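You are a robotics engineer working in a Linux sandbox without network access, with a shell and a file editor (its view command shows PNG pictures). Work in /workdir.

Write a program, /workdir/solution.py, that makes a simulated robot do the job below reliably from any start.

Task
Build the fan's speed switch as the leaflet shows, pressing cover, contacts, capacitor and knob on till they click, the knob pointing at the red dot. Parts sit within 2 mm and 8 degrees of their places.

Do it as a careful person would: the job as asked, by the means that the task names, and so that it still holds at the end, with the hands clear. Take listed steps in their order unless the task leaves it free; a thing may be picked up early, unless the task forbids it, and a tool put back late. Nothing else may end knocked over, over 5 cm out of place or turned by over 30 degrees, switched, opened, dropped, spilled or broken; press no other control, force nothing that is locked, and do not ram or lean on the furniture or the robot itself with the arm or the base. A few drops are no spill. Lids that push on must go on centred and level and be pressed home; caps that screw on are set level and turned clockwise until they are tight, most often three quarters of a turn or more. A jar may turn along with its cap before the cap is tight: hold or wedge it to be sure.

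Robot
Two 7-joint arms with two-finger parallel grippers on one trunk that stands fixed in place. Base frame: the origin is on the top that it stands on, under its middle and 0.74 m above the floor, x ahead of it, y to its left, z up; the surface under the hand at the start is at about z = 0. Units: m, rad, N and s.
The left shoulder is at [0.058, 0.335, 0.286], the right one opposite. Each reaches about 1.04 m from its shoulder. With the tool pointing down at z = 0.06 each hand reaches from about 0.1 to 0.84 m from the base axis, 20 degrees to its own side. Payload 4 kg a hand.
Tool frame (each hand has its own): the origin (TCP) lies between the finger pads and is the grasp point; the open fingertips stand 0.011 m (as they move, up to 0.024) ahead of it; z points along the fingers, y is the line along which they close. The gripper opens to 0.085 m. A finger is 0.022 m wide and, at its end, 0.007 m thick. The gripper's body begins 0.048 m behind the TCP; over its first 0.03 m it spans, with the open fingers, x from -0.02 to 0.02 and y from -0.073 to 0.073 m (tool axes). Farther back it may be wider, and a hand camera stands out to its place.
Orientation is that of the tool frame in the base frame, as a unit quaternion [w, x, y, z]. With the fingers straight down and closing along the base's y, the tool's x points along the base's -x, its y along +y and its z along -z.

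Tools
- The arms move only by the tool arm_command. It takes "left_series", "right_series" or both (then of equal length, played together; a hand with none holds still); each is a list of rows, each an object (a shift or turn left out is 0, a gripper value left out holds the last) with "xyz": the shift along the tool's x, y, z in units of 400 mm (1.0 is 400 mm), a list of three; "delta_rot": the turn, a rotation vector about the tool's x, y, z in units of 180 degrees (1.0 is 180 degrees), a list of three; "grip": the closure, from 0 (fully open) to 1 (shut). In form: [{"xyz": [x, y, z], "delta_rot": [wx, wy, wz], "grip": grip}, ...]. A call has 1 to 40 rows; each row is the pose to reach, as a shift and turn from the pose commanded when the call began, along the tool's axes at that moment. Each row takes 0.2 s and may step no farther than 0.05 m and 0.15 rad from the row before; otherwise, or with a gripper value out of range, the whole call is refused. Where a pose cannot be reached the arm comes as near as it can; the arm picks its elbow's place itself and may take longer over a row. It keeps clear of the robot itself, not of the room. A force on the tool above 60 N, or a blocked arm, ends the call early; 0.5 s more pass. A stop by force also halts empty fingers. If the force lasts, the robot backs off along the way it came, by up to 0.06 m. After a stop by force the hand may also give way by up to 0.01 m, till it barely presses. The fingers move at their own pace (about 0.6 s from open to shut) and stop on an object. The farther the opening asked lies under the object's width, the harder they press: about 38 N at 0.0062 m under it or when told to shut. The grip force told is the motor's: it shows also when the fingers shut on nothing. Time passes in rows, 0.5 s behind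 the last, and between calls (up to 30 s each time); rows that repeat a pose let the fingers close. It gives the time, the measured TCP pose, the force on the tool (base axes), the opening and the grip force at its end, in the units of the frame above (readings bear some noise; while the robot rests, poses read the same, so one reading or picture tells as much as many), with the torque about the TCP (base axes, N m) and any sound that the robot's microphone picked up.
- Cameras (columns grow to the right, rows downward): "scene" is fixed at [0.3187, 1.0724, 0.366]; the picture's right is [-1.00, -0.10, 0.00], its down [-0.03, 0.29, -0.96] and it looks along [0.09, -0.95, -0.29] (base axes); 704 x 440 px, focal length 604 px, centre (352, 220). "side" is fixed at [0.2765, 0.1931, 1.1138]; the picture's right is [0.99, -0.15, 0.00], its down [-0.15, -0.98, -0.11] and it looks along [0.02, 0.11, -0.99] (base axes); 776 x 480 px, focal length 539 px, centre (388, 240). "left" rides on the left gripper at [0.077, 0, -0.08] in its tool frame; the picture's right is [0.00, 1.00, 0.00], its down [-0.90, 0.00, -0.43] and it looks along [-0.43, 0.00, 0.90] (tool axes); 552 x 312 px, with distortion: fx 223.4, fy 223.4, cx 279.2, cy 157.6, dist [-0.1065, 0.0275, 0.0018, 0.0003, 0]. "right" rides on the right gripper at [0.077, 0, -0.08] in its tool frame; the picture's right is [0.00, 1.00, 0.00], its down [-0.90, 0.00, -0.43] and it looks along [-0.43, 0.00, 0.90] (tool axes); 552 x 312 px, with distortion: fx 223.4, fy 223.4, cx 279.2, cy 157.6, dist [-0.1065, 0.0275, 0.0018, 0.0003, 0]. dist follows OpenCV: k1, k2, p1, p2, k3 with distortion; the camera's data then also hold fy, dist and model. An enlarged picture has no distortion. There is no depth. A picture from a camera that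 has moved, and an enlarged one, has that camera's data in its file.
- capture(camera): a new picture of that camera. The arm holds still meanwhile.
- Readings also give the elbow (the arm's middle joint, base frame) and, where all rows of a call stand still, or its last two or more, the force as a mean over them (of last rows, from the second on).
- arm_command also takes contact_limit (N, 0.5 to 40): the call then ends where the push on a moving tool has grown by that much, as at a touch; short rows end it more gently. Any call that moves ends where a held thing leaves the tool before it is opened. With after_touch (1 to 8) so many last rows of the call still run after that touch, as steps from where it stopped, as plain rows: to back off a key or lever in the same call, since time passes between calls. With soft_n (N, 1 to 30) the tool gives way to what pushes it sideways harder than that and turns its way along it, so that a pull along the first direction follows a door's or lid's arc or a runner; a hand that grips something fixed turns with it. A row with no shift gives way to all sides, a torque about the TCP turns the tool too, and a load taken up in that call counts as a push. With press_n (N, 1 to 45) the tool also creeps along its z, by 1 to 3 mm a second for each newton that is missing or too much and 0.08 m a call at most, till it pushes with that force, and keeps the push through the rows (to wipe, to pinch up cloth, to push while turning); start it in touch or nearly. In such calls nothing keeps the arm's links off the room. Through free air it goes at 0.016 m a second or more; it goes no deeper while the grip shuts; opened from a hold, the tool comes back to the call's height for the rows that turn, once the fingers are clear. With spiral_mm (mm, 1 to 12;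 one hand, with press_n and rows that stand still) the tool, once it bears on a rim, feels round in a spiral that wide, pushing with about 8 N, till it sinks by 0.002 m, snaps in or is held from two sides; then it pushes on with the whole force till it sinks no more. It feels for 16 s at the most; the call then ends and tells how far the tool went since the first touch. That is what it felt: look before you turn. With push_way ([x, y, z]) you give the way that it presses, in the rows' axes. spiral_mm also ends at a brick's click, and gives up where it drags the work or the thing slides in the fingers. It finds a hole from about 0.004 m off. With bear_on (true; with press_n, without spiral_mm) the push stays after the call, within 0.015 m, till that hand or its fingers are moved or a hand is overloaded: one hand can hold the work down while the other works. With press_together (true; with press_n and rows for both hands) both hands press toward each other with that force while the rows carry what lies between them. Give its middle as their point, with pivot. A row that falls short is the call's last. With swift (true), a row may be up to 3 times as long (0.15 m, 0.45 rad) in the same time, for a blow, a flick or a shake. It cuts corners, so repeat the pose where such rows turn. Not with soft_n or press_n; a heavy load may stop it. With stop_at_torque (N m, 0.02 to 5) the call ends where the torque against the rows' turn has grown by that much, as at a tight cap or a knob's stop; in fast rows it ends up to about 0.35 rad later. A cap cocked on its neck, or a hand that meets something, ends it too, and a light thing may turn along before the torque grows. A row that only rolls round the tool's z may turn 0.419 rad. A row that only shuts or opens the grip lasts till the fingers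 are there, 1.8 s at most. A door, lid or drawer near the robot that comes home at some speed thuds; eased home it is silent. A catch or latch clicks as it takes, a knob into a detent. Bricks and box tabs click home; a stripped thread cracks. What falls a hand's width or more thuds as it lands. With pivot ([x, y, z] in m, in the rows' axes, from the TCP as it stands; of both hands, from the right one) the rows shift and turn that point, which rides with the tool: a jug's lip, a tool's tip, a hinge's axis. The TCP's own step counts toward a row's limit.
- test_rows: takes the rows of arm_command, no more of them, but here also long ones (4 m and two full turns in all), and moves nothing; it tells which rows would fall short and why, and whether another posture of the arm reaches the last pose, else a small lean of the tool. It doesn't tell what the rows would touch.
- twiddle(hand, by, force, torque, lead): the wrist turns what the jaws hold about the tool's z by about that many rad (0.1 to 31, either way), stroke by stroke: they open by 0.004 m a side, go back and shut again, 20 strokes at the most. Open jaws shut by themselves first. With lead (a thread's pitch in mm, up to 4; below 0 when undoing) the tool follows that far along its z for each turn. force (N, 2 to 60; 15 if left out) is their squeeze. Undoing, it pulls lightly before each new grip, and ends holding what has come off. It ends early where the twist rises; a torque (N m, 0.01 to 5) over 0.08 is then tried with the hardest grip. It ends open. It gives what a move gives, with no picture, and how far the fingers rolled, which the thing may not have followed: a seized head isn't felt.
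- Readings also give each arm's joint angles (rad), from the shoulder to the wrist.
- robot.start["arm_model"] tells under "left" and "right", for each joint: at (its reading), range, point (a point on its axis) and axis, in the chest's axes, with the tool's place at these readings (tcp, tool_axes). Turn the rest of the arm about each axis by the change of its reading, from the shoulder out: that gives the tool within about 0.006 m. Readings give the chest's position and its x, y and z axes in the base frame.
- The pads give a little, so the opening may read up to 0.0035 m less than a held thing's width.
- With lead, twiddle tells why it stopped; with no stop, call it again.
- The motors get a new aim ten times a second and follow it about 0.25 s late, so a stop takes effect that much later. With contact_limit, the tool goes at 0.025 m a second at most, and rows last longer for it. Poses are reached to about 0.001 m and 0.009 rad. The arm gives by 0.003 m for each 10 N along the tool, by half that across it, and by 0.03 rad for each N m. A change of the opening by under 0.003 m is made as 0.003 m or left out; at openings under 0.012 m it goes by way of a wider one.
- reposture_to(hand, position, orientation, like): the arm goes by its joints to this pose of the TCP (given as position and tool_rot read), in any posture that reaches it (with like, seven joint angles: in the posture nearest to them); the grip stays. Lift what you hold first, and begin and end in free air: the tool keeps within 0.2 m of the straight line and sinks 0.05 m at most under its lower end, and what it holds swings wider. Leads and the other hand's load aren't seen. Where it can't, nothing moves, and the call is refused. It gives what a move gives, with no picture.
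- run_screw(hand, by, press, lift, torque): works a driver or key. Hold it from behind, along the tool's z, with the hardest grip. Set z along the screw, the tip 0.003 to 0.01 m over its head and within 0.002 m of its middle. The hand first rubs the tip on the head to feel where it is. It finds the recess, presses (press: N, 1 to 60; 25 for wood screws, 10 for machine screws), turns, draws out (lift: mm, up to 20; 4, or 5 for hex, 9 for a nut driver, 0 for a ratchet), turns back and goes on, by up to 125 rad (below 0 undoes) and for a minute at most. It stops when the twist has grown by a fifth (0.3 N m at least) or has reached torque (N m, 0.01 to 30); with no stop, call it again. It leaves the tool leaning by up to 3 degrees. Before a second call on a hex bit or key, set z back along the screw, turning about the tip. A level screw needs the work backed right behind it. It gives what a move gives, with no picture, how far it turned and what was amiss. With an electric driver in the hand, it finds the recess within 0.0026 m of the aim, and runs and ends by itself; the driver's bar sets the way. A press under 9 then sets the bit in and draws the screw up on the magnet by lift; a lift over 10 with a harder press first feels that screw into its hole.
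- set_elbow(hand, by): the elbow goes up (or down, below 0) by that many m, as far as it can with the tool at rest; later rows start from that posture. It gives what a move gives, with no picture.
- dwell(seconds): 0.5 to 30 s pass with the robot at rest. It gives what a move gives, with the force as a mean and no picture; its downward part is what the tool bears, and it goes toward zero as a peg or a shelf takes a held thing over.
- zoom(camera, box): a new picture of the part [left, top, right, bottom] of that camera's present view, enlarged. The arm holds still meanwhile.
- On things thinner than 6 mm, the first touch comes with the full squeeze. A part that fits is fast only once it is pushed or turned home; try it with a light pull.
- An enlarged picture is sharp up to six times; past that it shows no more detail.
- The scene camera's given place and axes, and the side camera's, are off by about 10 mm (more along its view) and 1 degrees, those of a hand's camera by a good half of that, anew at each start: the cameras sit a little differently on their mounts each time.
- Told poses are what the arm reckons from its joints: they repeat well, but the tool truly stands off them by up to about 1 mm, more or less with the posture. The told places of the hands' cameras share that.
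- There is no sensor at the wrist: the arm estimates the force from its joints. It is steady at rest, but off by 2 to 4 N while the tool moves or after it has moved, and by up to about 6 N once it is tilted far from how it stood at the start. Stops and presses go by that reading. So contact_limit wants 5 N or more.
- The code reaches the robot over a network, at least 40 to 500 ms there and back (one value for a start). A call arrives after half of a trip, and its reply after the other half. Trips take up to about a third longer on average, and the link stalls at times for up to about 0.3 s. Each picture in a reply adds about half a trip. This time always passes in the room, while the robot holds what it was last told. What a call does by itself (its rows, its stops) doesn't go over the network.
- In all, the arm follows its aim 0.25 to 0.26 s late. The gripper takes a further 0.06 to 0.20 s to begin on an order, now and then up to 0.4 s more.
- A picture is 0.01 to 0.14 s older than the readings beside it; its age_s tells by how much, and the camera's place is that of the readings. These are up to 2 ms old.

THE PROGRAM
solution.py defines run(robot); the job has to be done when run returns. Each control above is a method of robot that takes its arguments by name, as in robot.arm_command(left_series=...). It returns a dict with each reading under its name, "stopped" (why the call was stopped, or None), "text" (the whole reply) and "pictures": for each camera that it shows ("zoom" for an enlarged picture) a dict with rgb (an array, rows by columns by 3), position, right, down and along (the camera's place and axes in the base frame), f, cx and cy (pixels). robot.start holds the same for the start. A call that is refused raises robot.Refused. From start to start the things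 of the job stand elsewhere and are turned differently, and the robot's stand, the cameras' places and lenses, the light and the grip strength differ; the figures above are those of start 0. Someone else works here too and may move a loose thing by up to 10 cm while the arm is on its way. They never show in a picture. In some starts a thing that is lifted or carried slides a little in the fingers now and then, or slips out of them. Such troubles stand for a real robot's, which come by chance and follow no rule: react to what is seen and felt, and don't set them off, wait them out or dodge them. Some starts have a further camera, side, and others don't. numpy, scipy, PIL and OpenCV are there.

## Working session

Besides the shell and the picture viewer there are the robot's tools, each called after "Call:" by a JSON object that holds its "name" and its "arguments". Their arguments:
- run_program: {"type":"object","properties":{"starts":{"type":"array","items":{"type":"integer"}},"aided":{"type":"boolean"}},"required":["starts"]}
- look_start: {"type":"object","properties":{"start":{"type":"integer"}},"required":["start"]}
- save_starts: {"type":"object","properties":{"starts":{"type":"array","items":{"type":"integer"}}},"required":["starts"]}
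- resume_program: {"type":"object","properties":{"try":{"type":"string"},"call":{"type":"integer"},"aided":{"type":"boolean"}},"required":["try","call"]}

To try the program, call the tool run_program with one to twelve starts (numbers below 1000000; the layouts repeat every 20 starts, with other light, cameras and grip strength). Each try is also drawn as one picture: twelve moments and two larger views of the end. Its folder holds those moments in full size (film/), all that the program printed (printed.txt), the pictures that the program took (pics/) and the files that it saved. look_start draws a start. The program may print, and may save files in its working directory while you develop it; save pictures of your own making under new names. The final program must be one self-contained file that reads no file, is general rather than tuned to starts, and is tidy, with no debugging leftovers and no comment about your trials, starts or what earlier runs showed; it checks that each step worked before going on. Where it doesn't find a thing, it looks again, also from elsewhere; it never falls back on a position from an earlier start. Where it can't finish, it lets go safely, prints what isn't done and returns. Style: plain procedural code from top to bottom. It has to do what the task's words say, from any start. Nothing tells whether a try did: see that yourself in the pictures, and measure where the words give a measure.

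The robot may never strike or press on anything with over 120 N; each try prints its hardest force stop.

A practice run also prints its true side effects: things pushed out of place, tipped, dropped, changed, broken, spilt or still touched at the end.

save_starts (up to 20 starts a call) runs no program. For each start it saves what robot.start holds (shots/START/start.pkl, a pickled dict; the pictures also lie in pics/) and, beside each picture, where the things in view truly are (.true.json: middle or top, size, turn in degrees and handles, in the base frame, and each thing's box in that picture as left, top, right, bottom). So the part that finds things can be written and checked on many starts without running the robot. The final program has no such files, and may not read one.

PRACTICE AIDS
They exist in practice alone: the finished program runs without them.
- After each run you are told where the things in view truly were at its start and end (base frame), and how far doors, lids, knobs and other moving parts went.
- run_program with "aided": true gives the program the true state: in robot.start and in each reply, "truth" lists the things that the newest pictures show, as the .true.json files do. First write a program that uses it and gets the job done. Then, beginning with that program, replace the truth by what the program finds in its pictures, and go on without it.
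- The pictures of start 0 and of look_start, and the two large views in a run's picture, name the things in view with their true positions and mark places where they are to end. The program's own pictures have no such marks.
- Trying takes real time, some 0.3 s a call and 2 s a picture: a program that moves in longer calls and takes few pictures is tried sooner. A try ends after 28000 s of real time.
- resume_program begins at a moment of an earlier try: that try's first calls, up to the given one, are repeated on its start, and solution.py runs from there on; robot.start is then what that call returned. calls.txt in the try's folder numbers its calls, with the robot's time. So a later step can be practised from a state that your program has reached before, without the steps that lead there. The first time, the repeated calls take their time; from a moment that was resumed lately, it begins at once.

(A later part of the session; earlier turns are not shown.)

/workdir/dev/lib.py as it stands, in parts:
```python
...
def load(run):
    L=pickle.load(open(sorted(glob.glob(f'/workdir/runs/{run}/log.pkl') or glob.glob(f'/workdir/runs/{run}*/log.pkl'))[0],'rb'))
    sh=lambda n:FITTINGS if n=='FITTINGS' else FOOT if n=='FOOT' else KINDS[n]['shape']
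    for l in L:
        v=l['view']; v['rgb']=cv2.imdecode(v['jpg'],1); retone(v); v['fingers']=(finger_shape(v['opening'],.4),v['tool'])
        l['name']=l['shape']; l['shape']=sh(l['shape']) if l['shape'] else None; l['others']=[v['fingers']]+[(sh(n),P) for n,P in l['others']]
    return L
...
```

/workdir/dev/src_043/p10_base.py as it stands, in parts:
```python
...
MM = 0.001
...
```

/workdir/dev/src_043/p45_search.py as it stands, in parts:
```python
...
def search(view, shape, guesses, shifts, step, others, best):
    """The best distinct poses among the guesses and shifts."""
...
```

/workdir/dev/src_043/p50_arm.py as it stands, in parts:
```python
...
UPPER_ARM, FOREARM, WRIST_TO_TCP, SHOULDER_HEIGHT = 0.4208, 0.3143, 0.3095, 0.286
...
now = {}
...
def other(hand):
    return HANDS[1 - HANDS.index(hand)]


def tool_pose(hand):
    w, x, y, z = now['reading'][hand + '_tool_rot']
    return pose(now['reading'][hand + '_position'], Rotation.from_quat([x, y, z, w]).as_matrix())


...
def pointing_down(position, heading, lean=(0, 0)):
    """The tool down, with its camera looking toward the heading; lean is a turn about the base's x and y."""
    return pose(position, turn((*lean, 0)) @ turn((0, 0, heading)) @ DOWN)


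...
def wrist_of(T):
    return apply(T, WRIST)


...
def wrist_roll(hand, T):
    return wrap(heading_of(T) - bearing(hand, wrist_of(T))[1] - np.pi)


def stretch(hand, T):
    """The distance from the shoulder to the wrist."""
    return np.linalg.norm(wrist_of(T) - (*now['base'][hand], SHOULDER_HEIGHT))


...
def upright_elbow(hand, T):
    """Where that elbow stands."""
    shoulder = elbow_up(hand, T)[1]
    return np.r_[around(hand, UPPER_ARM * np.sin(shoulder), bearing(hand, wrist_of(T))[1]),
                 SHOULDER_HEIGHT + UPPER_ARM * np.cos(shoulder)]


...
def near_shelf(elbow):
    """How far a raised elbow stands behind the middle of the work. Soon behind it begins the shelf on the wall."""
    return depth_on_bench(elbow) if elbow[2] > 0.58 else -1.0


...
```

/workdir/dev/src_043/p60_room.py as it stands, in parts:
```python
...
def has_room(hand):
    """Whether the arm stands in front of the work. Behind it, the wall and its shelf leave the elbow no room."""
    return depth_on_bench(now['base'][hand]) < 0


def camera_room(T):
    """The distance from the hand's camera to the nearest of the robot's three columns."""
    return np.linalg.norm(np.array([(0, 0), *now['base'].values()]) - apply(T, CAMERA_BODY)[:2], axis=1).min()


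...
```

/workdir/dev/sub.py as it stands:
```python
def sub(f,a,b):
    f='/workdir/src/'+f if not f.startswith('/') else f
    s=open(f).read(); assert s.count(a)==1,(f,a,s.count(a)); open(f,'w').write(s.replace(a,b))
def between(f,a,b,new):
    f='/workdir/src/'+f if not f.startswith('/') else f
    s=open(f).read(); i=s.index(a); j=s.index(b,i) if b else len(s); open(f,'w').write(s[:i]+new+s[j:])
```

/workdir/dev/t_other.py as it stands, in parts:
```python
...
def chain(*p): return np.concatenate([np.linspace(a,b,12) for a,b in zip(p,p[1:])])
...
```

```bash
cd /workdir; python - <<'E'
exec(open('/workdir/dev/sub.py').read())
between('p60_room.py','def within_reach(hand, T):','def near_leaflet','''def arm_room(hand, T):
    """The distance between the working arm, with its tool at T, and the idle one. An arm that works is parked first."""
    if hand != now['hand']:
        return 1.0
    idle = other(hand)
    chains = ([upright_elbow(hand, T), wrist_of(T), T[:3, 3]],
              [(*now['base'][idle], SHOULDER_HEIGHT), now['reading'][idle + '_elbow'], wrist_of(tool_pose(idle)),
               tool_pose(idle)[:3, 3]])
    ours, theirs = [np.linspace(chain[:-1], chain[1:], 12).reshape(-1, 3) for chain in chains]
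    return np.linalg.norm(ours[:, None] - theirs, axis=2).min()


def within_reach(hand, T):
    """A first test of a pose: the arm's stretch, the wrist's roll, and room for the camera, the elbow and the arm."""
    return (0.249 < stretch(hand, T) < 0.725 and abs(wrist_roll(hand, T)) < 2.75 and camera_room(T) > 0.09
            and near_shelf(upright_elbow(hand, T)) < 0.04 and arm_room(hand, T) > 0.14)


''')
E
grep -n "forearm_room" src/*.py
cat > dev/t_other2.py <<'E'
exec(open('/workdir/dev/lib.py').read())
import re
for d in sorted(glob.glob('runs/03[349]_*')):
    try: now.clear(); now.update(pickle.load(open(d+'/state9.pkl','rb')))
    except Exception: continue
    if not has_room(other(now['hand'])): continue
    # follow both arms through the trace
    pos={}; best=[]
    for l in open(d+'/trace.txt'):
        m=re.search(r'send (\w) (\w+) .*?to \[(.*?)\].* el \[(.*?)\]',l)
        if not m: continue
        h='left' if m[1]=='l' else 'right'; p=np.array(m[3].split(),float)*MM
        now['reading'][h+'_position']=p; now['reading'][h+'_tool_rot']=[0,0,1,0]; now['reading'][h+'_elbow']=np.array(m[4].split(),float); pos[h]=1
        if len(pos)==2 and m[2] not in('draw_in','slide','park'):
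            now['hand']=h; best.append((round(float(arm_room(h,pointing_down(p,0))),3),h,m[2],p.round(2).tolist()))
    print(d[5:],min(best))
E
python dev/t_other2.py
```

```text
src/p60_room.py:40:def forearm_room(hand, T):
src/p60_room.py:48:            + max(0.0, 0.145 - camera_room(T)) / (10 * MM) + max(0.0, 0.11 - forearm_room(hand, T)) / (3 * MM))
033_start459 (0.099, 'right', 'pick_up', [0.19, 0.42, 0.1])
033_start461 (0.092, 'left', 'pick_up', [0.17, -0.38, 0.1])
033_start464 (0.101, 'left', 'pick_up', [0.17, -0.37, 0.1])
033_start474 (0.103, 'right', 'pick_up', [0.19, 0.43, 0.1])
033_start477 (0.093, 'left', 'pick_up', [0.17, -0.38, 0.1])
039_start479 (0.106, 'right', 'pick_up', [0.18, 0.42, 0.1])
039_start481 (0.091, 'left', 'pick_up', [0.17, -0.38, 0.1])
039_start484 (0.102, 'left', 'pick_up', [0.17, -0.37, 0.1])
039_start494 (0.11, 'right', 'pick_up', [0.19, 0.42, 0.1])
039_start497 (0.087, 'left', 'pick_up', [0.17, -0.38, 0.1])
```

```bash
cd /workdir; ls src dev | head -80; wc -l src/*.py; cat dev/b.sh; diff <(cat src/p*.py) dev/solution_041.py | wc -l
```

```text
dev:
__pycache__
b.sh
b1.sh
boot.py
bx.sh
cal0.npy
cal1.npy
debug.py
drop_parts.pkl
drops.py
e1.py
e2.py
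e3.py
e4.py
e5.py
exp.py
exp_head.py
f_any.py
fall.sh
fit_finger.py
fit_foot.py
fit_foot2.py
fit_key.py
fit_parts.py
footfit.pkl
geo.py
kin_test.py
lib.py
logm.py
m.png
m2.png
mont.py
o0.txt
o1.txt
outs.py
ov.py
probe.py
res.sh
res421.sh
scenes0.png
scenes1.png
show.py
solution_041.py
src_041
src_043
src_before_029
src_before_037
stage1.py
stage2.py
sub.py
t_bal.py
t_d1.py
t_d2.py
t_d3.py
t_d4.py
t_d5.py
t_d6.py
t_d7.py
t_disc.py
t_disc2.py
t_find.py
t_gain.py
t_geo.py
t_h459.py
t_held.py
t_held2.py
t_knob.py
t_knob2.py
t_knob3.py
t_mount.py
t_other.py
t_other2.py
t_out.py
t_q.py
t_reach.py
t_roll.py
t_rough.py
t_rough2.py
t_side.py
   82 src/p10_base.py
   72 src/p20_mesh.py
   92 src/p30_parts.py
  142 src/p40_fit.py
   66 src/p45_search.py
  112 src/p47_colour.py
  303 src/p50_arm.py
   76 src/p55_cameras.py
  118 src/p60_room.py
  168 src/p70_foot.py
   92 src/p75_find.py
   71 src/p80_loose.py
  120 src/p85_pick.py
  198 src/p87_fallen.py
  184 src/p90_fit.py
   93 src/p95_run.py
 1989 total
#!/bin/bash
cd /workdir; cat src/p*.py $@ dev/debug.py > solution.py; python -c "import ast;ast.parse(open('solution.py').read())"
340
```

```bash
cd /workdir; cat src/p60*.py
```

```text
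# ---------------------------------------------------------------- room for the arms

def has_room(hand):
    """Whether the arm stands in front of the work. Behind it, the wall and its shelf leave the elbow no room."""
    return depth_on_bench(now['base'][hand]) < 0


def camera_room(T):
    """The distance from the hand's camera to the nearest of the robot's three columns."""
    return np.linalg.norm(np.array([(0, 0), *now['base'].values()]) - apply(T, CAMERA_BODY)[:2], axis=1).min()


def arm_room(hand, T):
    """The distance between the working arm, with its tool at T, and the idle one. An arm that works is parked first."""
    if hand != now['hand']:
        return 1.0
    idle = other(hand)
    chains = ([upright_elbow(hand, T), wrist_of(T), T[:3, 3]],
              [(*now['base'][idle], SHOULDER_HEIGHT), now['reading'][idle + '_elbow'], wrist_of(tool_pose(idle)),
               tool_pose(idle)[:3, 3]])
    ours, theirs = [np.linspace(chain[:-1], chain[1:], 12).reshape(-1, 3) for chain in chains]
    return np.linalg.norm(ours[:, None] - theirs, axis=2).min()


def within_reach(hand, T):
    """A first test of a pose: the arm's stretch, the wrist's roll, and room for the camera, the elbow and the arm."""
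    return (0.249 < stretch(hand, T) < 0.725 and abs(wrist_roll(hand, T)) < 2.75 and camera_room(T) > 0.09
            and near_shelf(upright_elbow(hand, T)) < 0.04 and arm_room(hand, T) > 0.14)


def near_leaflet(T):
    """How deep the hand reaches into the space that is left to the leaflet, which leans back behind the foot."""
    corners = apply(inverse(now['bench']) @ T, [(0.105, 0, -0.06), (0, 0.06, 0.01), (0, -0.06, 0.01)])
    x, y, z = corners.T
    return max(0.0, np.minimum(y - 0.15 - 0.7 * z, 0.3 - abs(x)).max())


def forearm_room(hand, T):
    """The distance from the other arm's column to this arm, seen from above."""
    return np.linalg.norm(np.linspace(now['base'][hand], wrist_of(T)[:2], 30) - now['base'][other(hand)], axis=1).min()


def crowding(hand, T):
    """A cost for coming near to the leaflet, the shelf or the robot's columns."""
    return (near_leaflet(T) / (2 * MM) + max(0.0, near_shelf(upright_elbow(hand, T))) / (6 * MM)
            + max(0.0, 0.145 - camera_room(T)) / (10 * MM) + max(0.0, 0.11 - forearm_room(hand, T)) / (3 * MM))


def effort(hand, start, goal):
    """A measure of how long a move takes."""
    return max(np.linalg.norm(goal[:2, 3] - start[:2, 3]) / 0.25, abs(wrist_roll(hand, goal) - wrist_roll(hand, start)))


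def draw_in(hand):
    """Takes the tool from its start to just ahead of its shoulder. An elbow that stands aside is kept from rising."""
    start, inward = now['aim'][hand], 1 if hand == 'right' else -1
    wrist = now['reading'][hand + '_joint angles'][6]
    heading = heading_of(start) - bearing(hand, start[:3, 3])[1] + inward * (0.17 + np.clip(wrist, -2, 2) - wrist)
    goal = pointing_down((*around(hand, WAITING_REACH, inward * 0.17), WAITING_HEIGHT), heading)
    if elbow_aside(hand) < 0.08:
        slide(hand, goal, 0.03)
        return
    height = now['reading'][hand + '_elbow'][2]
    for T in line(start, goal):
        if slide(hand, T, 0.04, contact_limit=20):
            raise Trouble('the %s arm met something on its way in' % hand)
        if now['reading'][hand + '_elbow'][2] > height + 0.008:
            move_elbow(hand, height)


def out_of_the_way(hand, position, slack=0.0):
    """Whether an arm with its tool at this position points away from the work."""
    arm = np.linspace(now['base'][hand], position[:2], 12)
    return all(np.linalg.norm(arm - place[:2], axis=1).min() > min(0.26, 0.94 * bearing(hand, place)[0]) - slack
               for place in (now['foot'][:3, 3], *now['trays']))


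def park(hand):
    """Swings an arm outward till it is out of the other's way. One that has no room only lifts its elbow."""
    start = now['aim'][hand]
    if not has_room(hand) and elbow_aside(hand) > 0.08:
        move_elbow(hand, 0.625)
    if not has_room(hand) or out_of_the_way(hand, start[:3, 3], 0.02):
        return
    if hand not in now['calibrated']:
        stand_upright(hand)
    for direction in np.arange(0, 2.0, 0.05) * (1 if hand == 'left' else -1):
        position = (*around(hand, WAITING_REACH, direction), WAITING_HEIGHT)
        if out_of_the_way(hand, position):
            break
    roll = np.clip(wrist_roll(hand, now['aim'][hand]), -2, 2)
    travel(hand, pointing_down(position, direction + np.pi + roll))
    stand_upright(hand)


def go_over(hand, place, height=0.17, gap=None, dislike=lambda heading: 0):
    """Brings the hand's camera over a place, with a heading that isn't disliked."""
    options = []
    for shift in grid((0.12, 0, 0), (0, 0.12, 0), 0.03):
        for heading in yaw_of(now['foot']) + ALL_ROUND:
            T = pointing_down((*(place[:2] + shift[:2]), height), heading)
            if within_reach(hand, T) and not near_leaflet(T):
                ahead, aside = T[:2, :2].T @ shift[:2]
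                cost = np.hypot(ahead - 0.02, 0.6 * aside) / 0.02 + effort(hand, now['aim'][hand], T)
                options.append((cost + crowding(hand, T) + 8 * dislike(heading), T))
    options.sort(key=lambda option: option[0])
    for _, T in options[:4] + options[4::12]:
        if reachable(hand, T):
            travel(hand, T, gap)
            return
    raise Trouble('the %s arm finds no place to look from' % hand)


def elsewhere(*headings):
    """A dislike of these headings."""
    return lambda heading: sum((1 + np.cos(heading - old)) ** 2 / 2 for old in headings)
```

```bash
cd /workdir; cat src/p10*.py src/p50*.py
```

```text
"""Builds the fan's speed switch: latch bar, springs, keys, cover, contacts, capacitor, knob.

Parts are found by fitting the edges of simple 3D shapes to the hand cameras' pictures. Each part is
measured again in the fingers, together with the fan foot, before it is set in its place.
Poses are 4x4 matrices in metres; shapes are drawn in millimetres, with the origin under their middle.
"""
from itertools import product

import cv2
import numpy as np
from scipy.optimize import least_squares
from scipy.spatial.transform import Rotation

MM = 0.001
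UP = np.array([0.0, 0.0, 1.0])


# ---------------------------------------------------------------- poses

def wrap(angle):
    return (angle + np.pi) % (2 * np.pi) - np.pi


def unit(v):
    return v / np.maximum(np.linalg.norm(v, axis=-1, keepdims=True), 1e-12)


def pose(position=(0, 0, 0), rotation=np.eye(3)):
    T = np.eye(4)
    T[:3, :3], T[:3, 3] = rotation, position
    return T


def turn(vector):
    return Rotation.from_rotvec(vector).as_matrix()


def turn_of(rotation):
    return Rotation.from_matrix(rotation[:3, :3]).as_rotvec()


def upright(x, y, z, yaw):
    return pose((x, y, z), turn((0, 0, yaw)))


def yaw_of(T):
    return np.arctan2(T[1, 0] - T[0, 1], T[0, 0] + T[1, 1])


def tilt_of(T):
    return np.arccos(np.clip(T[2, 2], -1, 1))


def inverse(T):
    return pose(-T[:3, :3].T @ T[:3, 3], T[:3, :3].T)


def apply(T, points):
    return np.asarray(points) @ T[:3, :3].T + T[:3, 3]


def shifted(T, shift):
    return pose(T[:3, 3] + shift, T[:3, :3])


def raised(T, height):
    return shifted(T, height * UP)


def turned(T, yaw):
    return T @ upright(0, 0, 0, yaw)


def nudged(T, step):
    """T moved by a shift and a turn (six numbers) in its own axes."""
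    return T @ pose(step[:3], turn(step[3:]))


def difference(A, B):
    """The six numbers that nudge A onto B."""
    D = inverse(A) @ B
    return np.r_[D[:3, 3], turn_of(D)]


# ---------------------------------------------------------------- the arms

HANDS = ('left', 'right')
UPPER_ARM, FOREARM, WRIST_TO_TCP, SHOULDER_HEIGHT = 0.4208, 0.3143, 0.3095, 0.286
FULL_OPENING, TOOL_GIVE, JOINT_STIFFNESS = 0.085, 0.34 * MM, 1500
DOWN = np.diag([-1.0, 1.0, -1.0])
CAMERA_BODY, WRIST = (0.08, 0, -0.085), (0, 0, -WRIST_TO_TCP)
CLEAR_HEIGHT, WAITING_REACH, WAITING_HEIGHT = 0.075, 0.27, 0.2

now = {}


class Trouble(Exception):
    """Something that keeps the present attempt from going on."""


def begin(robot):
    now.clear()
    now.update(robot=robot, hand=None, held=None, snapped=False, fallen=False, placed=[], loose=[], vacant=[],
               lost={kind: [] for kind in KINDS}, calibrated=set(), aim={}, settled={}, base={}, lens={}, mount={},
               tone={})
    for hand in HANDS:
        take_reading(hand, robot.start)
        now['base'][hand] = np.array(robot.start['arm_model'][hand]['point'][0][:2])
        now['lens'][hand] = robot.start['pictures'][hand]
        now['mount'][hand] = inverse(tool_pose(hand)) @ told_pose(now['lens'][hand])
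        now['tone'][hand] = np.log(TRAY_COLOUR)


def ask(control, **arguments):
    """Calls one of the robot's controls, and listens for a part that snaps in."""
    try:
        reply = getattr(now['robot'], control)(**arguments)
    except now['robot'].Refused as refusal:
        raise Trouble('%s was refused: %s' % (control, refusal))
    now['snapped'] |= any(line.startswith('heard') and ('snap' in line or 'click' in line)
                          for line in reply['text'].split('\n'))
    return reply


def take_reading(hand, reading):
    """Notes a reply after which the commanded pose is the measured one."""
    now['reading'] = reading
    now['aim'][hand], now['settled'][hand] = tool_pose(hand), 0


def other(hand):
    return HANDS[1 - HANDS.index(hand)]


def tool_pose(hand):
    w, x, y, z = now['reading'][hand + '_tool_rot']
    return pose(now['reading'][hand + '_position'], Rotation.from_quat([x, y, z, w]).as_matrix())


def opening(hand):
    return now['reading'][hand + '_opening']


def held_things(hand):
    return [(KINDS[now['held']['kind']]['shape'], tool_pose(hand) @ now['held']['hold'])] if now['held'] else []


def hanging(hand):
    """How far the fingers, or the part in them, reach under the TCP."""
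    lows = [apply(T, shape['edges'])[..., 2].min() for shape, T in held_things(hand)]
    return max([0.025] + [tool_pose(hand)[2, 3] - low for low in lows])


def pointing_down(position, heading, lean=(0, 0)):
    """The tool down, with its camera looking toward the heading; lean is a turn about the base's x and y."""
    return pose(position, turn((*lean, 0)) @ turn((0, 0, heading)) @ DOWN)


def heading_of(T):
    return yaw_of(T[:3, :3] @ DOWN)


def lean_of(T):
    return turn_of(T[:3, :3] @ DOWN @ turn((0, 0, -heading_of(T))))[:2]


def wrist_of(T):
    return apply(T, WRIST)


def bearing(hand, position):
    """Distance and direction of a place from the arm's base."""
    x, y = np.asarray(position)[:2] - now['base'][hand]
    return np.hypot(x, y), np.arctan2(y, x)


def around(hand, distance, direction):
    return now['base'][hand] + distance * np.array([np.cos(direction), np.sin(direction)])


def wrist_roll(hand, T):
    return wrap(heading_of(T) - bearing(hand, wrist_of(T))[1] - np.pi)


def stretch(hand, T):
    """The distance from the shoulder to the wrist."""
    return np.linalg.norm(wrist_of(T) - (*now['base'][hand], SHOULDER_HEIGHT))


def elbow_up(hand, T):
    """The joint angles that hold an upright tool at T with the elbow straight up."""
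    out, direction = bearing(hand, wrist_of(T))
    elbow = np.arccos(min(1.0, (stretch(hand, T) ** 2 - UPPER_ARM ** 2 - FOREARM ** 2) / (2 * UPPER_ARM * FOREARM)))
    shoulder = (np.arctan2(out, wrist_of(T)[2] - SHOULDER_HEIGHT)
                - np.arctan2(FOREARM * np.sin(elbow), UPPER_ARM + FOREARM * np.cos(elbow)))
    sign = -1 if hand == 'left' else 1
    return np.array([sign * direction, shoulder, 0, elbow, 0, np.pi - shoulder - elbow, sign * wrist_roll(hand, T)])


def upright_elbow(hand, T):
    """Where that elbow stands."""
    shoulder = elbow_up(hand, T)[1]
    return np.r_[around(hand, UPPER_ARM * np.sin(shoulder), bearing(hand, wrist_of(T))[1]),
                 SHOULDER_HEIGHT + UPPER_ARM * np.cos(shoulder)]


def depth_on_bench(point):
    """How far a point lies behind the middle of the work, toward the leaflet and the wall."""
    return apply(inverse(now['bench']), (point[0], point[1], 0))[1]


def near_shelf(elbow):
    """How far a raised elbow stands behind the middle of the work. Soon behind it begins the shelf on the wall."""
    return depth_on_bench(elbow) if elbow[2] > 0.58 else -1.0


def rows_to(hand, poses):
    """Rows that lead through the poses. Their turns count on past half a circle."""
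    rows, last = [], np.zeros(3)
    for T in poses:
        shift, vector = difference(now['aim'][hand], T).reshape(2, 3)
        last = min((vector + k * 2 * np.pi * unit(vector) for k in (0, -1, 1)), key=lambda v: np.linalg.norm(v - last))
        rows.append({'xyz': (shift / 0.4).tolist(), 'delta_rot': (last / np.pi).tolist()})
    return rows


def send(hand, poses, gap=None, touching=False, **options):
    """Plays the poses as rows, with the fingers at gap. Tells why the call stopped, if it did."""
    rows = rows_to(hand, poses)
    if gap is not None:
        rows[0]['grip'] = float(np.clip(1 - gap / FULL_OPENING, 0, 1))
    now['reading'] = reading = ask('arm_command', **{hand + '_series': rows}, **options)
    error = difference(poses[-1], tool_pose(hand))
    if reading['stopped'] or 'press_n' in options:
        take_reading(hand, reading)
    elif touching:
        now['aim'][hand] = poses[-1]
    else:
        # The commanded pose isn't told, and the joints move in small steps: average it from the readings.
        strayed = np.linalg.norm(error[:3]) > 2.5 * MM or np.linalg.norm(error[3:]) > 0.02
        now['settled'][hand] = 1 if strayed else min(now['settled'][hand] + 1, 10)
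        now['aim'][hand] = nudged(poses[-1], error / now['settled'][hand])
    return reading['stopped']


def line(start, goal, pace=0.03):
    step = difference(start, goal)
    count = int(max(np.linalg.norm(step[:3]) / pace, np.linalg.norm(step[3:]) / 0.12)) + 1
    return [nudged(start, step * (i + 1) / count) for i in range(count)]


def slide(hand, goal, pace=0.02, **options):
    """A short straight move."""
    return send(hand, line(now['aim'][hand], goal, pace) + [goal], **options)


def feel_down(hand, goal, force, pace=0.005):
    """Goes over the goal and down to it, or until the push has grown by the force. Tells whether it was stopped."""
    over = raised(goal, now['aim'][hand][2, 3] - goal[2, 3])
    poses = line(now['aim'][hand], over, 0.005) + [over]
    poses += line(over, goal, max(pace, (over - goal)[2, 3] / 25)) + [goal]
    stopped = send(hand, poses, contact_limit=force, touching=True)
    if stopped:
        now['aim'][hand] = raised(goal, tool_pose(hand)[2, 3] - goal[2, 3])
    return bool(stopped)


def give(hand):
    """How the tool gives way to each newton from below: upward, and outward as the shoulder and the elbow yield."""
    levers = tool_pose(hand)[:3, 3] - np.array([(*now['base'][hand], SHOULDER_HEIGHT), now['reading'][hand + '_elbow']])
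    return TOOL_GIVE * UP + np.cross(np.cross(levers, UP), levers).sum(0) / JOINT_STIFFNESS


def load(hand):
    return max(0.0, now['reading'][hand + '_ft_force'][2])


def press(hand, force, way, **options):
    """Creeps the given way till the tool pushes with the force."""
    T = now['aim'][hand]
    if not send(hand, [T] * 5, press_n=force, push_way=(unit(way) @ T[:3, :3]).tolist(), **options):
        now['aim'][hand] = shifted(now['aim'][hand], -give(hand) * load(hand))


def set_fingers(hand, gap, touching=False):
    send(hand, [now['aim'][hand]] * 2, gap=gap, touching=touching)


def lift_clear(hand):
    T = now['aim'][hand]
    if T[2, 3] < CLEAR_HEIGHT + hanging(hand) - 2 * MM:
        slide(hand, raised(T, CLEAR_HEIGHT + hanging(hand) - T[2, 3]), 0.01)


def kept_off(point, centre, distance):
    """The shift that takes a point out to at least that distance from an upright axis."""
    away = np.r_[point[:2] - centre, 0]
    return max(0.0, distance - np.linalg.norm(away)) * unit(away)


def swing(hand, start, goal):
    """The way between two poses that keeps off the robot's columns and within the wrist's range of roll."""
    stations = [np.r_[T[:3, 3], lean_of(T), wrist_roll(hand, T)] for T in (start, goal)]
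    length = max(np.linalg.norm((goal - start)[:2, 3]), 0.1 * abs(stations[1][5] - stations[0][5]))
    guards = [(point, centre, ample) for point, ample in (((0, 0, 0), 0.19), (CAMERA_BODY, 0.16))
              for centre in (np.zeros(2), now['base'][other(hand)])] + [(WRIST, now['base'][hand], 0.26)]
    directions = [bearing(hand, end)[1] for end in stations]
    if np.ptp(directions) > 2:
        stations.insert(1, np.r_[around(hand, 0.35, np.mean(directions)), np.mean(stations, 0)[2:]])

    def pose_of(values):
        direction = bearing(hand, wrist_of(pointing_down(values[:3], 0, values[3:5])))[1]
        return pointing_down(values[:3], direction + np.pi + values[5], values[3:5])

    def pose_at(share):
        values = np.array([np.interp(share, np.linspace(0, 1, len(stations)), row) for row in np.transpose(stations)])
        for point, centre, ample in guards:
            first, last = [np.linalg.norm(apply(T, point)[:2] - centre) for T in (start, goal)]
            least = min(ample, first + 0.5 * length * share, last + 0.5 * length * (1 - share))
            values[:3] += kept_off(apply(pose_of(values), point), centre, least)
        return pose_of(values)

    shares = np.linspace(0, 1, 41)
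    samples = [pose_at(share) for share in shares]
    steps = np.array([difference(A, B) for A, B in zip(samples, samples[1:])])
    rows = np.maximum(np.linalg.norm(steps[:, :3], axis=1) / 0.035, np.linalg.norm(steps[:, 3:], axis=1) / 0.13)
    rows = np.r_[0, np.cumsum(rows + 1e-6)]
    return [pose_at(share) for share in np.interp(np.linspace(0, rows[-1], int(rows[-1]) + 2)[1:], rows, shares)]


def route(hand, start, goal):
    """Up and across to over the goal."""
    over = [raised(T, max(0.0, CLEAR_HEIGHT + hanging(hand) - T[2, 3])) for T in (start, goal)]
    up = line(start, over[0], 0.02) + [over[0]] if over[0][2, 3] > start[2, 3] else []
    return up + swing(hand, *over)


def reachable(hand, *goals):
    """Whether the arm could go to these poses, one after the other."""
    poses, start = [], now['aim'][hand]
    for goal in goals:
        way = route(hand, start, goal)
        poses += way[::-(len(way) // 18 + 1)][::-1] + [goal]
        start = goal
    try:
        return 'every row is in reach' in ask('test_rows', **{hand + '_series': rows_to(hand, poses)})['text']
    except Trouble:
        return False


def elbow_aside(hand):
    """How far the elbow stands out of the upright plane through the shoulder and the wrist."""
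    out, direction = bearing(hand, now['reading'][hand + '_elbow'])
    return abs(out * np.sin(direction - bearing(hand, wrist_of(tool_pose(hand)))[1]))


def move_elbow(hand, height):
    by = height - now['reading'][hand + '_elbow'][2]
    take_reading(hand, ask('set_elbow', hand=hand, by=by))


def travel(hand, goal, gap=None):
    """Goes to the goal, or to a clear height over it. Keeps the elbow upright: aside it would meet the furniture."""
    poses = route(hand, now['aim'][hand], goal)
    rows = 6 if max(near_shelf(upright_elbow(hand, T)) for T in poses) > -0.03 else 13
    for part in np.array_split(np.array(poses), len(poses) // rows + 1):
        if send(hand, [*part, part[-1]], gap=gap):
            raise Trouble('a move was stopped: %s' % now['reading']['stopped'])
        if np.linalg.norm(difference(part[-1], tool_pose(hand))[:3]) > 5 * MM:
            raise Trouble('the %s arm does not reach its goal' % hand)
        elbow = now['reading'][hand + '_elbow']
        if elbow_aside(hand) > 0.07 or near_shelf(elbow) > max(0.0, near_shelf(upright_elbow(hand, part[-1]))) + 0.012:
            move_elbow(hand, elbow[2] + 0.1)


def stand_upright(hand):
    """Takes the posture with the elbow straight up, where the tool stands."""
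    T = now['aim'][hand]
    T = pointing_down(T[:3, 3], bearing(hand, T[:3, 3])[1] + np.pi + np.clip(wrist_roll(hand, T), -2.5, 2.5))
    if abs(elbow_up(hand, T) - now['reading'][hand + '_joint angles']).max() > 0.5:
        x, y, z, w = Rotation.from_matrix(T[:3, :3]).as_quat().tolist()
        take_reading(hand, ask('reposture_to', hand=hand, position=T[:3, 3].tolist(), orientation=[w, x, y, z],
                               like=elbow_up(hand, T).tolist()))
        if now['reading']['stopped']:
            raise Trouble('the %s elbow could not be raised' % hand)
```

```bash
cd /workdir; cat src/p80*.py src/p85*.py src/p87*.py
```

```text
def hand_for(place):
    """The hand that is to look at a place: the working one, unless the other reaches it better."""
    def awkward(hand):
        return max(0.0, abs(bearing(hand, place)[0] - 0.42) - 0.18) + 0.02 * (hand != now['hand'])
    return min(filter(has_room, HANDS), key=awkward, default=now['hand'])


def survey(place, *shunned):
    """Looks at a square of the table, and notes the loose parts that lie there now. Gives the mosaic."""
    hand, half = hand_for(place), 0.15
    take_over(hand)
    go_over(hand, place, gap=FULL_OPENING, dislike=elsewhere(*shunned))
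    view = mosaic(hand, place, half)
    found = parts_in(view)
    now['loose'] = found + [part for part in now['loose'] if abs(part['pose'][:2, 3] - place[:2]).max() > half - 0.02
                            and all(np.linalg.norm(part['pose'][:2, 3] - new['pose'][:2, 3]) > 0.01 for new in found)]
    return view


def lies_on_foot(part):
    return part['pose'][2, 3] > DECK / 2 * MM


def best_known(kind, least):
    """The surest loose part of this kind, or first one that lies on the foot; None if none scores enough."""
    known = [part for part in now['loose'] if part['kind'] == kind and part['score'] > least]
    if not known:
        return None
    part = max(known, key=lambda part: part['score'] + lies_on_foot(part))
    if KINDS[kind]['period'] == np.pi and np.cos(yaw_of(part['pose']) - yaw_of(now['bench'])) < 0:
        part['pose'] = turned(part['pose'], np.pi)
    return part


def find_part(kind):
    """A loose part of this kind, or None. Looks where something is expected, then all round from other sides."""
    while now['lost'][kind] or (now['unseen'] and not best_known(kind, 0.46)):
        place = (now['lost'][kind] or now['unseen']).pop()
        if now['fallen']:
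            look_for_fallen(kind, place)
        else:
            survey(place)
    ring = [apply(now['bench'], (x, y, 0)) for y in (0, -0.18, 0.12) for x in (0, -0.22, 0.22, -0.42, 0.42)]
    for place in [*now['trays'], *ring]:
        if best_known(kind, 0):
            break
        try:
            now['fallen'] = True
            look_for_fallen(kind, place, heading_of(now['aim'][now['hand']]))
        except Trouble:
            continue
    return best_known(kind, 0)


def forget(part):
    now['loose'] = [known for known in now['loose'] if known is not part]


def sight_part(hand, part, span):
    """Measures a loose part from where the hand stands. Along a long part, the search is wider."""
    kind, T = part['kind'], part['pose']
    along = span * (1 + KINDS[kind]['size'][0] / 60) * T[:3, 0]
    view = look_at(hand, np.r_[corners_of(kind, T) + along, corners_of(kind, T) - along], span)
    guesses = [turned(T, yaw) for yaw in (0, -0.02, 0.02, -0.04, 0.04, -0.06, 0.06)]
    T, quality = locate(view, KINDS[kind]['shape'], guesses, grid(along, span * T[:3, 1], 0.6 * MM), 0.6 * MM,
                        ON_GROUND, [view['fingers'], (FITTINGS, now['foot']), *placed_things(now['foot'])])
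    if quality < 0.42:
        raise Trouble('the %s is not where it was' % kind)
    part['pose'] = pointed(view, kind, T)


# ---------------------------------------------------------------- picking a part up

PITCHES, SLANTS = np.arange(-5, 6) * 0.11, (0, -0.12, 0.12, -0.24, 0.24)


def tips_at(height, heading, pitch, gap):
    """The tool with the lowest edge of its fingertips at a height over the origin, pitched about the closing line."""
    R = turn((0, 0, heading)) @ DOWN @ turn((0, pitch, 0))
    return pose((height + 7 * MM * abs(np.sin(pitch))) * UP - finger_reach(gap) * R[:, 2], R)


def points_of(things):
    edges = np.concatenate([apply(T, shape['edges']) for shape, T in things])
    return np.linspace(edges[:, 0], edges[:, 1], 10).reshape(-1, 3)


def finger_room(T, gap, points):
    """How far the fingers at this gap stay from the points; below zero if they are in their way."""
    x, y, z = apply(inverse(T), points).T
    up = finger_reach(gap) - z
    back = gap / 2 + np.interp(up, np.array([3, 8, 26, 70]) * MM, np.array([6.6, 13.7, 13.8, 29]) * MM)
    return np.max([abs(x) - 11 * MM, gap / 2 - abs(y), abs(y) - back, -up], 0).min(initial=0.1)


def ways_to(poses, cost, **details):
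    """For each arm that may reach these poses, an option with the details and its cost."""
    return [dict(details, hand=hand, poses=poses, cost=cost + 4 * (hand != now['hand'])
                 + sum(crowding(hand, T) + 0.3 * abs(wrist_roll(hand, T)) for T in poses))
            for hand in HANDS if has_room(hand) and all(within_reach(hand, T) for T in poses)]


def choose(options, purpose):
    """The cheapest option that an arm can carry out. That arm takes over."""
    options = sorted(options, key=lambda option: option['cost'])
    for batch in (options[:6], options[6:24], options[24::3]):
        for option in sorted(batch, key=lambda option: option['hand'] != batch[0]['hand']):
            take_over(option['hand'])
            if reachable(option['hand'], *option['poses']):
                return option
    raise Trouble('no arm can reach to %s' % purpose)


def slanted(grip, slant, kind):
    """The grip leant sideways. Closing there, the fingers tip the part onto one edge and so square it to them."""
    hinge = pose((0, 0, kind['tip'] * MM))
    T = hinge @ pose(rotation=turn(slant * np.cross(grip[:3, 1], UP))) @ inverse(hinge) @ grip
    return raised(T, abs(slant) * kind['width'] / 2 * MM)


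def grip_options(part, step, tried):
    """The ways to take a part from where it lies to its place."""
    kind, goal = KINDS[part['kind']], now['foot'] @ seat_of(step)
    built = [(FITTINGS, now['foot']), *placed_things(now['foot'])]
    near = [thing(known) for known in now['loose'] if known is not part] + built
    near, built = [points[np.linalg.norm(points - T[:3, 3], axis=1) < 0.08]
                   for points, T in ((points_of(near), part['pose']), (points_of(built), goal))]
    yaws = (0,) if kind['period'] else ALL_ROUND
    slants = SLANTS if kind['period'] and not lies_on_foot(part) else (0,)
    width, options = kind['width'] * MM, []
    for yaw, heading, pitch, slant in product(yaws, kind['grips'], PITCHES, slants):
        grip = tips_at(kind['tip'] * MM, heading, pitch, width)
        approach = slanted(grip, slant, kind)
        start, end = turned(part['pose'], yaw) @ approach, goal @ grip
        gap = max((width + 12 * MM, width + 6 * MM), key=lambda gap: min(finger_room(start, gap, near), 2 * MM))
        rooms = np.array([finger_room(start, gap, near), finger_room(end, width + step['release'] * MM, built)])
        cost = (12 * abs(pitch) + 35 * abs(slant) + 3 * np.maximum(2 - rooms / MM, 0).sum()
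                + sum(4 * max(0.0, start[:3, 0] @ old[:3, 0]) for old in tried))
        options += ways_to([start, end], cost, yaw=yaw, grip=grip, approach=approach, gap=gap)
    return options


def holds(hand):
    """Whether the fingers are still held apart by the part."""
    return abs(opening(hand) - now['held']['width']) < 1.6 * MM


def pick_up(part, step, tried):
    """Takes the part in the fingers, and notes how it sits there."""
    option = choose(grip_options(part, step, tried), 'take the %s to its place' % part['kind'])
    hand = option['hand']
    part['pose'] = turned(part['pose'], option['yaw'])
    forget(part)
    now['lost'][part['kind']].append(part['pose'][:3, 3])
    tried.append(option['poses'][0])
    travel(hand, option['poses'][0], option['gap'])
    tried.pop()
    sight_part(hand, part, 5 * MM)
    start = part['pose'] @ option['approach']
    if feel_down(hand, start, 10):
        tried.append(start)
        raise Trouble('the fingers met something on their way down to the %s' % part['kind'])
    sight_part(hand, part, 2.5 * MM)
    offset = (inverse(tool_pose(hand)) @ part['pose'] - inverse(option['approach']))[:3, 3]
    hold = shifted(inverse(option['grip']), offset * (1, 0, 1))
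    set_fingers(hand, 0, touching=True)
    now['held'] = dict(kind=part['kind'], hold=hold, source=start @ hold, width=KINDS[part['kind']]['width'] * MM)
    if not holds(hand):
        tried.append(start)
        now['held'] = None
        set_fingers(hand, option['gap'], touching=True)
        raise Trouble('the fingers did not get hold of the %s' % part['kind'])
    now['vacant'].append(now['lost'][part['kind']].pop())


def let_go(hand, by):
    now['held'] = None
    set_fingers(hand, opening(hand) + by, touching=True)
    lift_clear(hand)


def put_back(hand):
    """Sets the held part down where it was taken from."""
    source = now['held']['source'] @ inverse(now['held']['hold'])
    travel(hand, source)
    if not feel_down(hand, source, 8) and tool_pose(hand)[2, 3] > source[2, 3] + 3 * MM:
        raise Trouble('the %s cannot be set down' % now['held']['kind'])
    now['lost'][now['held']['kind']].append(source[:3, 3])
    let_go(hand, 8 * MM)


# ---------------------------------------------------------------- parts that have fallen

TOPPLED = 0.6
# The tool's pitches before and after a toppled part is turned: back, the camera comes down; forward, the plug box.
TURNS = [pitches[::order] for pitches in ((-0.55, 0.85), (-0.6, 0.6), (-0.45, 0.75), (-0.3, 0.9)) for order in (1, -1)]
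# The bulk of the hand, as boxes in the tool's axes: x from and to, half the width, and the z where each begins.
HAND_BOXES = ((-0.02, 0.02, 0.073, -0.048), (-0.056, 0.1, 0.045, -0.078))


def middle_of(kind):
    return KINDS[kind]['size'][2] / 2 * MM * UP


def is_small(kind):
    return max(KINDS[kind]['size']) < 100


def resting(kind, rotation, place):
    """A part so turned, with its middle over a place and its lowest point at that place's height."""
    lowest = (KINDS[kind]['shape']['edges'] @ rotation[2]).min()
    return pose((*(place - rotation @ middle_of(kind))[:2], place[2] - lowest), rotation)


def stray_places(view, kind, parts):
    """The ground under patches of this kind's tints that nothing known accounts for, those of its size first."""
    known = [view['fingers'], *placed_things(now['foot']), *map(thing, parts)]
    if 'grey' in KINDS[kind]['tints']:
        known.append((FITTINGS, now['foot']))
    tints, free = tint_masks(view), (distance_to(silhouette(view, known)) > 5) & view['shown']
    width, depth, height = np.array(KINDS[kind]['size']) * MM
    places = []
    for patch in patches(tinted(tints, kind) & free):
        level = ground_level(view, tints, patch)
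        misfit = abs(np.log(patch.sum() * MOSAIC_CELL ** 2 / (width * max(depth, height))))
        if level is not None and misfit < 1.8:
            spots = on_plane(view, np.argwhere(patch)[:, ::-1], level + min(depth, height) / 2)
            places.append((misfit, np.r_[(spots.min(0) + spots.max(0))[:2] / 2, level]))
    return [place for _, place in sorted(places, key=lambda entry: entry[0])]


def any_pose(views, kind, place):
    """The pose near a place that fits a part best to all the pictures, however it is turned, and its quality."""
    shape, size = KINDS[kind]['shape'], max(KINDS[kind]['size']) * MM
    step = np.clip(size / 14, 1.4 * MM, 3 * MM)
    faces = Rotation.create_group('O').as_matrix()
    rotations = [turn(yaw * UP) @ face for yaw in np.arange(0, np.pi / 2, 2 * step / size) for face in faces]
    if is_small(kind):
        rotations += list(Rotation.random(2000, 0).as_matrix())
        heights = np.arange(0, 9 * MM, step)
    else:
        rotations = [R for R in [*rotations, *Rotation.random(40000, 0).as_matrix()] if tilt_of(R) < TOPPLED]
        heights = np.arange(0, (DECK + 6) * MM, step) - place[2]
    guesses, span = [resting(kind, R, place) for R in rotations], 14 * MM + size / 5
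    shifts = np.concatenate([grid((span, 0, 0), (0, span, 0), step) + z * UP for z in heights])
    scores = sum(edge_scores(view, shape, guesses, shifts, step, count=100) for view in views)
    built, fits = [(FITTINGS, now['foot']), *placed_things(now['foot'])], []
    for i in np.argsort(-scores.max(1))[:24]:
        T = guess = shifted(guesses[i], shifts[scores[i].argmax()])
        qualities = []
        for play, view in product(step * np.array([1, 0.5, 0.25, 0.15]), views):
            reach = np.clip(play * view['f'] / project(view, place)[1], 1.5, 14)
            T, quality = refine(view, shape, T, T, np.repeat((play, 4 * play / size), 3), [view['fingers'], *built],
                                (reach, reach), 250)
            T = raised(T, max(0.0, resting(kind, T[:3, :3], place)[2, 3] + heights[0] - 1.5 * MM - T[2, 3]))
            qualities.append(quality)
        fits.append((T, np.mean(qualities[-len(views):])))
    return max(fits, key=lambda fit: fit[1])


def print_brightness(view, T):
    """How bright the capacitor's broad face toward the camera is high up, where its print stands."""
    side = np.sign(apply(inverse(T), view['camera'][:3, 3])[1])
    band = np.array([[(x, 10 * side, z) for x in range(-14, 15)] for z in range(19, 23)])
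    return colours_at(view, apply(T, band * MM)).mean()


def settled(views, kind, T, level):
    """Decides what the edges leave open: which end is up, and whether a small part stands flat."""
    twin = T @ pose(2 * middle_of(kind), turn((np.pi, 0, 0)))
    if kind == 'spring':
        T = min(T, twin, key=tilt_of)
    if kind == 'capacitor':
        T = max(T, twin, key=lambda P: sum(print_brightness(view, P) for view in views))
    if is_small(kind) and tilt_of(T) < 0.22:
        T = upright(*apply(T, middle_of(kind))[:2], level, yaw_of(T))
    return pointed(views[-1], kind, T)


def examine(kind, place):
    """The part of this kind that lies at a place, however it is turned, as seen from three sides. None if none does."""
    hand, views = now['hand'], []
    for _ in range(3):
        go_over(hand, place, 0.11, FULL_OPENING, elsewhere(*[heading_of(view['tool']) for view in views]))
        views.append(look_at(hand, [place + middle_of(kind)], (38 + max(KINDS[kind]['size']) / 3) * MM))
    T, quality = any_pose(views, kind, place)
    agreements = [tint_agreement(view, tinted(tint_masks(view), kind), dict(kind=kind, pose=T),
                                 silhouette(view, [view['fingers']])) for view in views]
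    if quality * np.median(agreements) < 0.36:
        return None
    return dict(kind=kind, pose=settled(views, kind, T, place[2]), score=1.0)


def look_for_fallen(kind, place, *shunned):
    """Surveys a place. While a part of this kind is missing or in doubt, examines what might be it."""
    before = [part['pose'][:3, 3] for part in now['loose']]
    view = survey(place, *shunned)
    sure = [part for part in now['loose']
            if part['score'] > 0.6 or any(np.linalg.norm(part['pose'][:3, 3] - old) < 3 * MM for old in before)]
    if sum(part['kind'] == kind for part in sure) >= wanted(kind):
        return
    for stray in stray_places(view, kind, sure)[:3]:
        part = examine(kind, stray)
        if part:
            middle = apply(part['pose'], middle_of(kind))
            now['loose'] = [part] + [known for known in now['loose']
                                     if np.linalg.norm((known['pose'][:3, 3] - middle)[:2]) > 10 * MM]
            return


def hand_room(T, gap, points):
    """How far the fingers stay from the points, or a third of that for the rest of the hand."""
    x, y, z = apply(inverse(T), points).T
    return min(finger_room(T, gap, points), *[np.max([low - x, x - high, abs(y) - half, z - front], 0).min() / 3
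                                              for low, high, half, front in HAND_BOXES])


def wrist_strain(hand, T):
    """A cost for a leaning hand that rolls to the wrist's limit, or comes in line with its forearm and would flip."""
    direction = bearing(hand, wrist_of(T))[1]
    outward = np.arcsin(T[:2, 2] @ (np.cos(direction), np.sin(direction)))
    return (50 * max(0.0, outward + 0.4 - elbow_up(hand, T)[5])
            + 30 * max(0.0, abs(wrist_roll(hand, T)) + np.linalg.norm(lean_of(T)) - 2.9))


def righting_grips(part):
    """The grips about which a toppled part can be turned toward upright, or be moved as it lies.
    Each is the tool's pose, the fingers' gap, and the part's rotation afterwards."""
    kind, T = part['kind'], part['pose']
    width, depth, height = np.array(KINDS[kind]['size']) * MM
    middle = apply(T, (0.62 if kind in KEYS else 0.5) * height * UP)
    turns = [(0, 0)] + [np.array(pitches) * min(1, tilt_of(T) / np.ptp(pitches)) for pitches in TURNS]
    for heading, (first, last) in product(np.arange(0, 2 * np.pi, np.pi / (12 if width == depth else 2)), turns):
        closing = T[:3, :3] @ turn(heading * UP)[:, 1]
        across = unit(np.cross(UP, closing))
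        R = np.c_[across, closing, np.cross(across, closing)] @ turn((0, first, 0))
        righted = DOWN @ turn((0, last, 0)) @ R.T @ T[:3, :3]
        if abs(closing[2]) < 0.3 and tilt_of(righted) < tilt_of(T) - abs(last - first) + 0.3:
            gap = np.hypot(width * np.sin(heading), depth * np.cos(heading)) + 8 * MM
            yield pose(middle - (finger_reach(gap) - MM) * R[:, 2], R), gap, righted


def stand_up_options(part, tried):
    """The ways to take a toppled part to a free place of a tray. If it stays toppled, it is to lie along the bench."""
    points = points_of([(FOOT, now['foot']), *placed_things(now['foot']), *map(thing, now['loose'])])
    spots = [spot for spot in now['vacant']
             if abs(spot[2] - TRAY_FLOOR) < MM and np.linalg.norm(points - spot, axis=1).min() > 25 * MM]

    def awkward(T, gap):
        return (5 * lean_of(T) @ lean_of(T) + 3 * max(0.0, 3 - hand_room(T, gap, points) / MM)
                + 100 * max(0.0, depth_on_bench(wrist_of(T)) - 0.1))

    grips = [(awkward(start, gap) + 20 * abs(start[2, 1]) + 12 * tilt_of(righted)
              + sum(10 * max(0.0, 1 - np.linalg.norm(difference(old, start)[3:]) / 0.3) for old in tried),
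              start, gap, righted) for start, gap, righted in righting_grips(part)
             if any(within_reach(hand, start) for hand in filter(has_room, HANDS))]
    grips, options = sorted(grips, key=lambda grip: grip[0])[:24], []
    for (cost, start, gap, righted), spot, yaw in product(grips, spots, ALL_ROUND):
        goal = resting(part['kind'], turn(yaw * UP) @ righted, spot)
        end, crosswise = goal @ inverse(part['pose']) @ start, abs(goal[:3, 2] @ now['bench'][:3, 1])
        cost += awkward(end, gap) + 10 * np.linalg.norm(spot - start[:3, 3]) + 4 * crosswise
        options += ways_to([start, end], cost, gap=gap, goal=goal)
    for option in options:
        option['cost'] += sum(wrist_strain(option['hand'], T) for T in option['poses'])
    return options


def stand_up(part, tried):
    """Sets a toppled part down on a free place of a tray, turned toward upright as far as the hand has room."""
    kind = part['kind']
    forget(part)
    now['lost'][kind].append(part['pose'][:3, 3])
    option = choose(stand_up_options(part, tried), 'stand the %s up' % kind)
    hand, start = option['hand'], option['poses'][0]
    tried.append(start)
    travel(hand, start, option['gap'])
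    feel_down(hand, start, 8)
    if tool_pose(hand)[2, 3] > start[2, 3] + 3 * MM:
        raise Trouble('the fingers met something on their way down to the fallen %s' % kind)
    set_fingers(hand, 0, touching=True)
    if opening(hand) < option['gap'] - 15 * MM:
        set_fingers(hand, option['gap'], touching=True)
        raise Trouble('the fingers did not get hold of the fallen %s' % kind)
    now['held'] = dict(kind=kind, hold=inverse(tool_pose(hand)) @ part['pose'], source=option['goal'],
                       width=opening(hand))
    now['lost'][kind].pop()
    put_back(hand)
```

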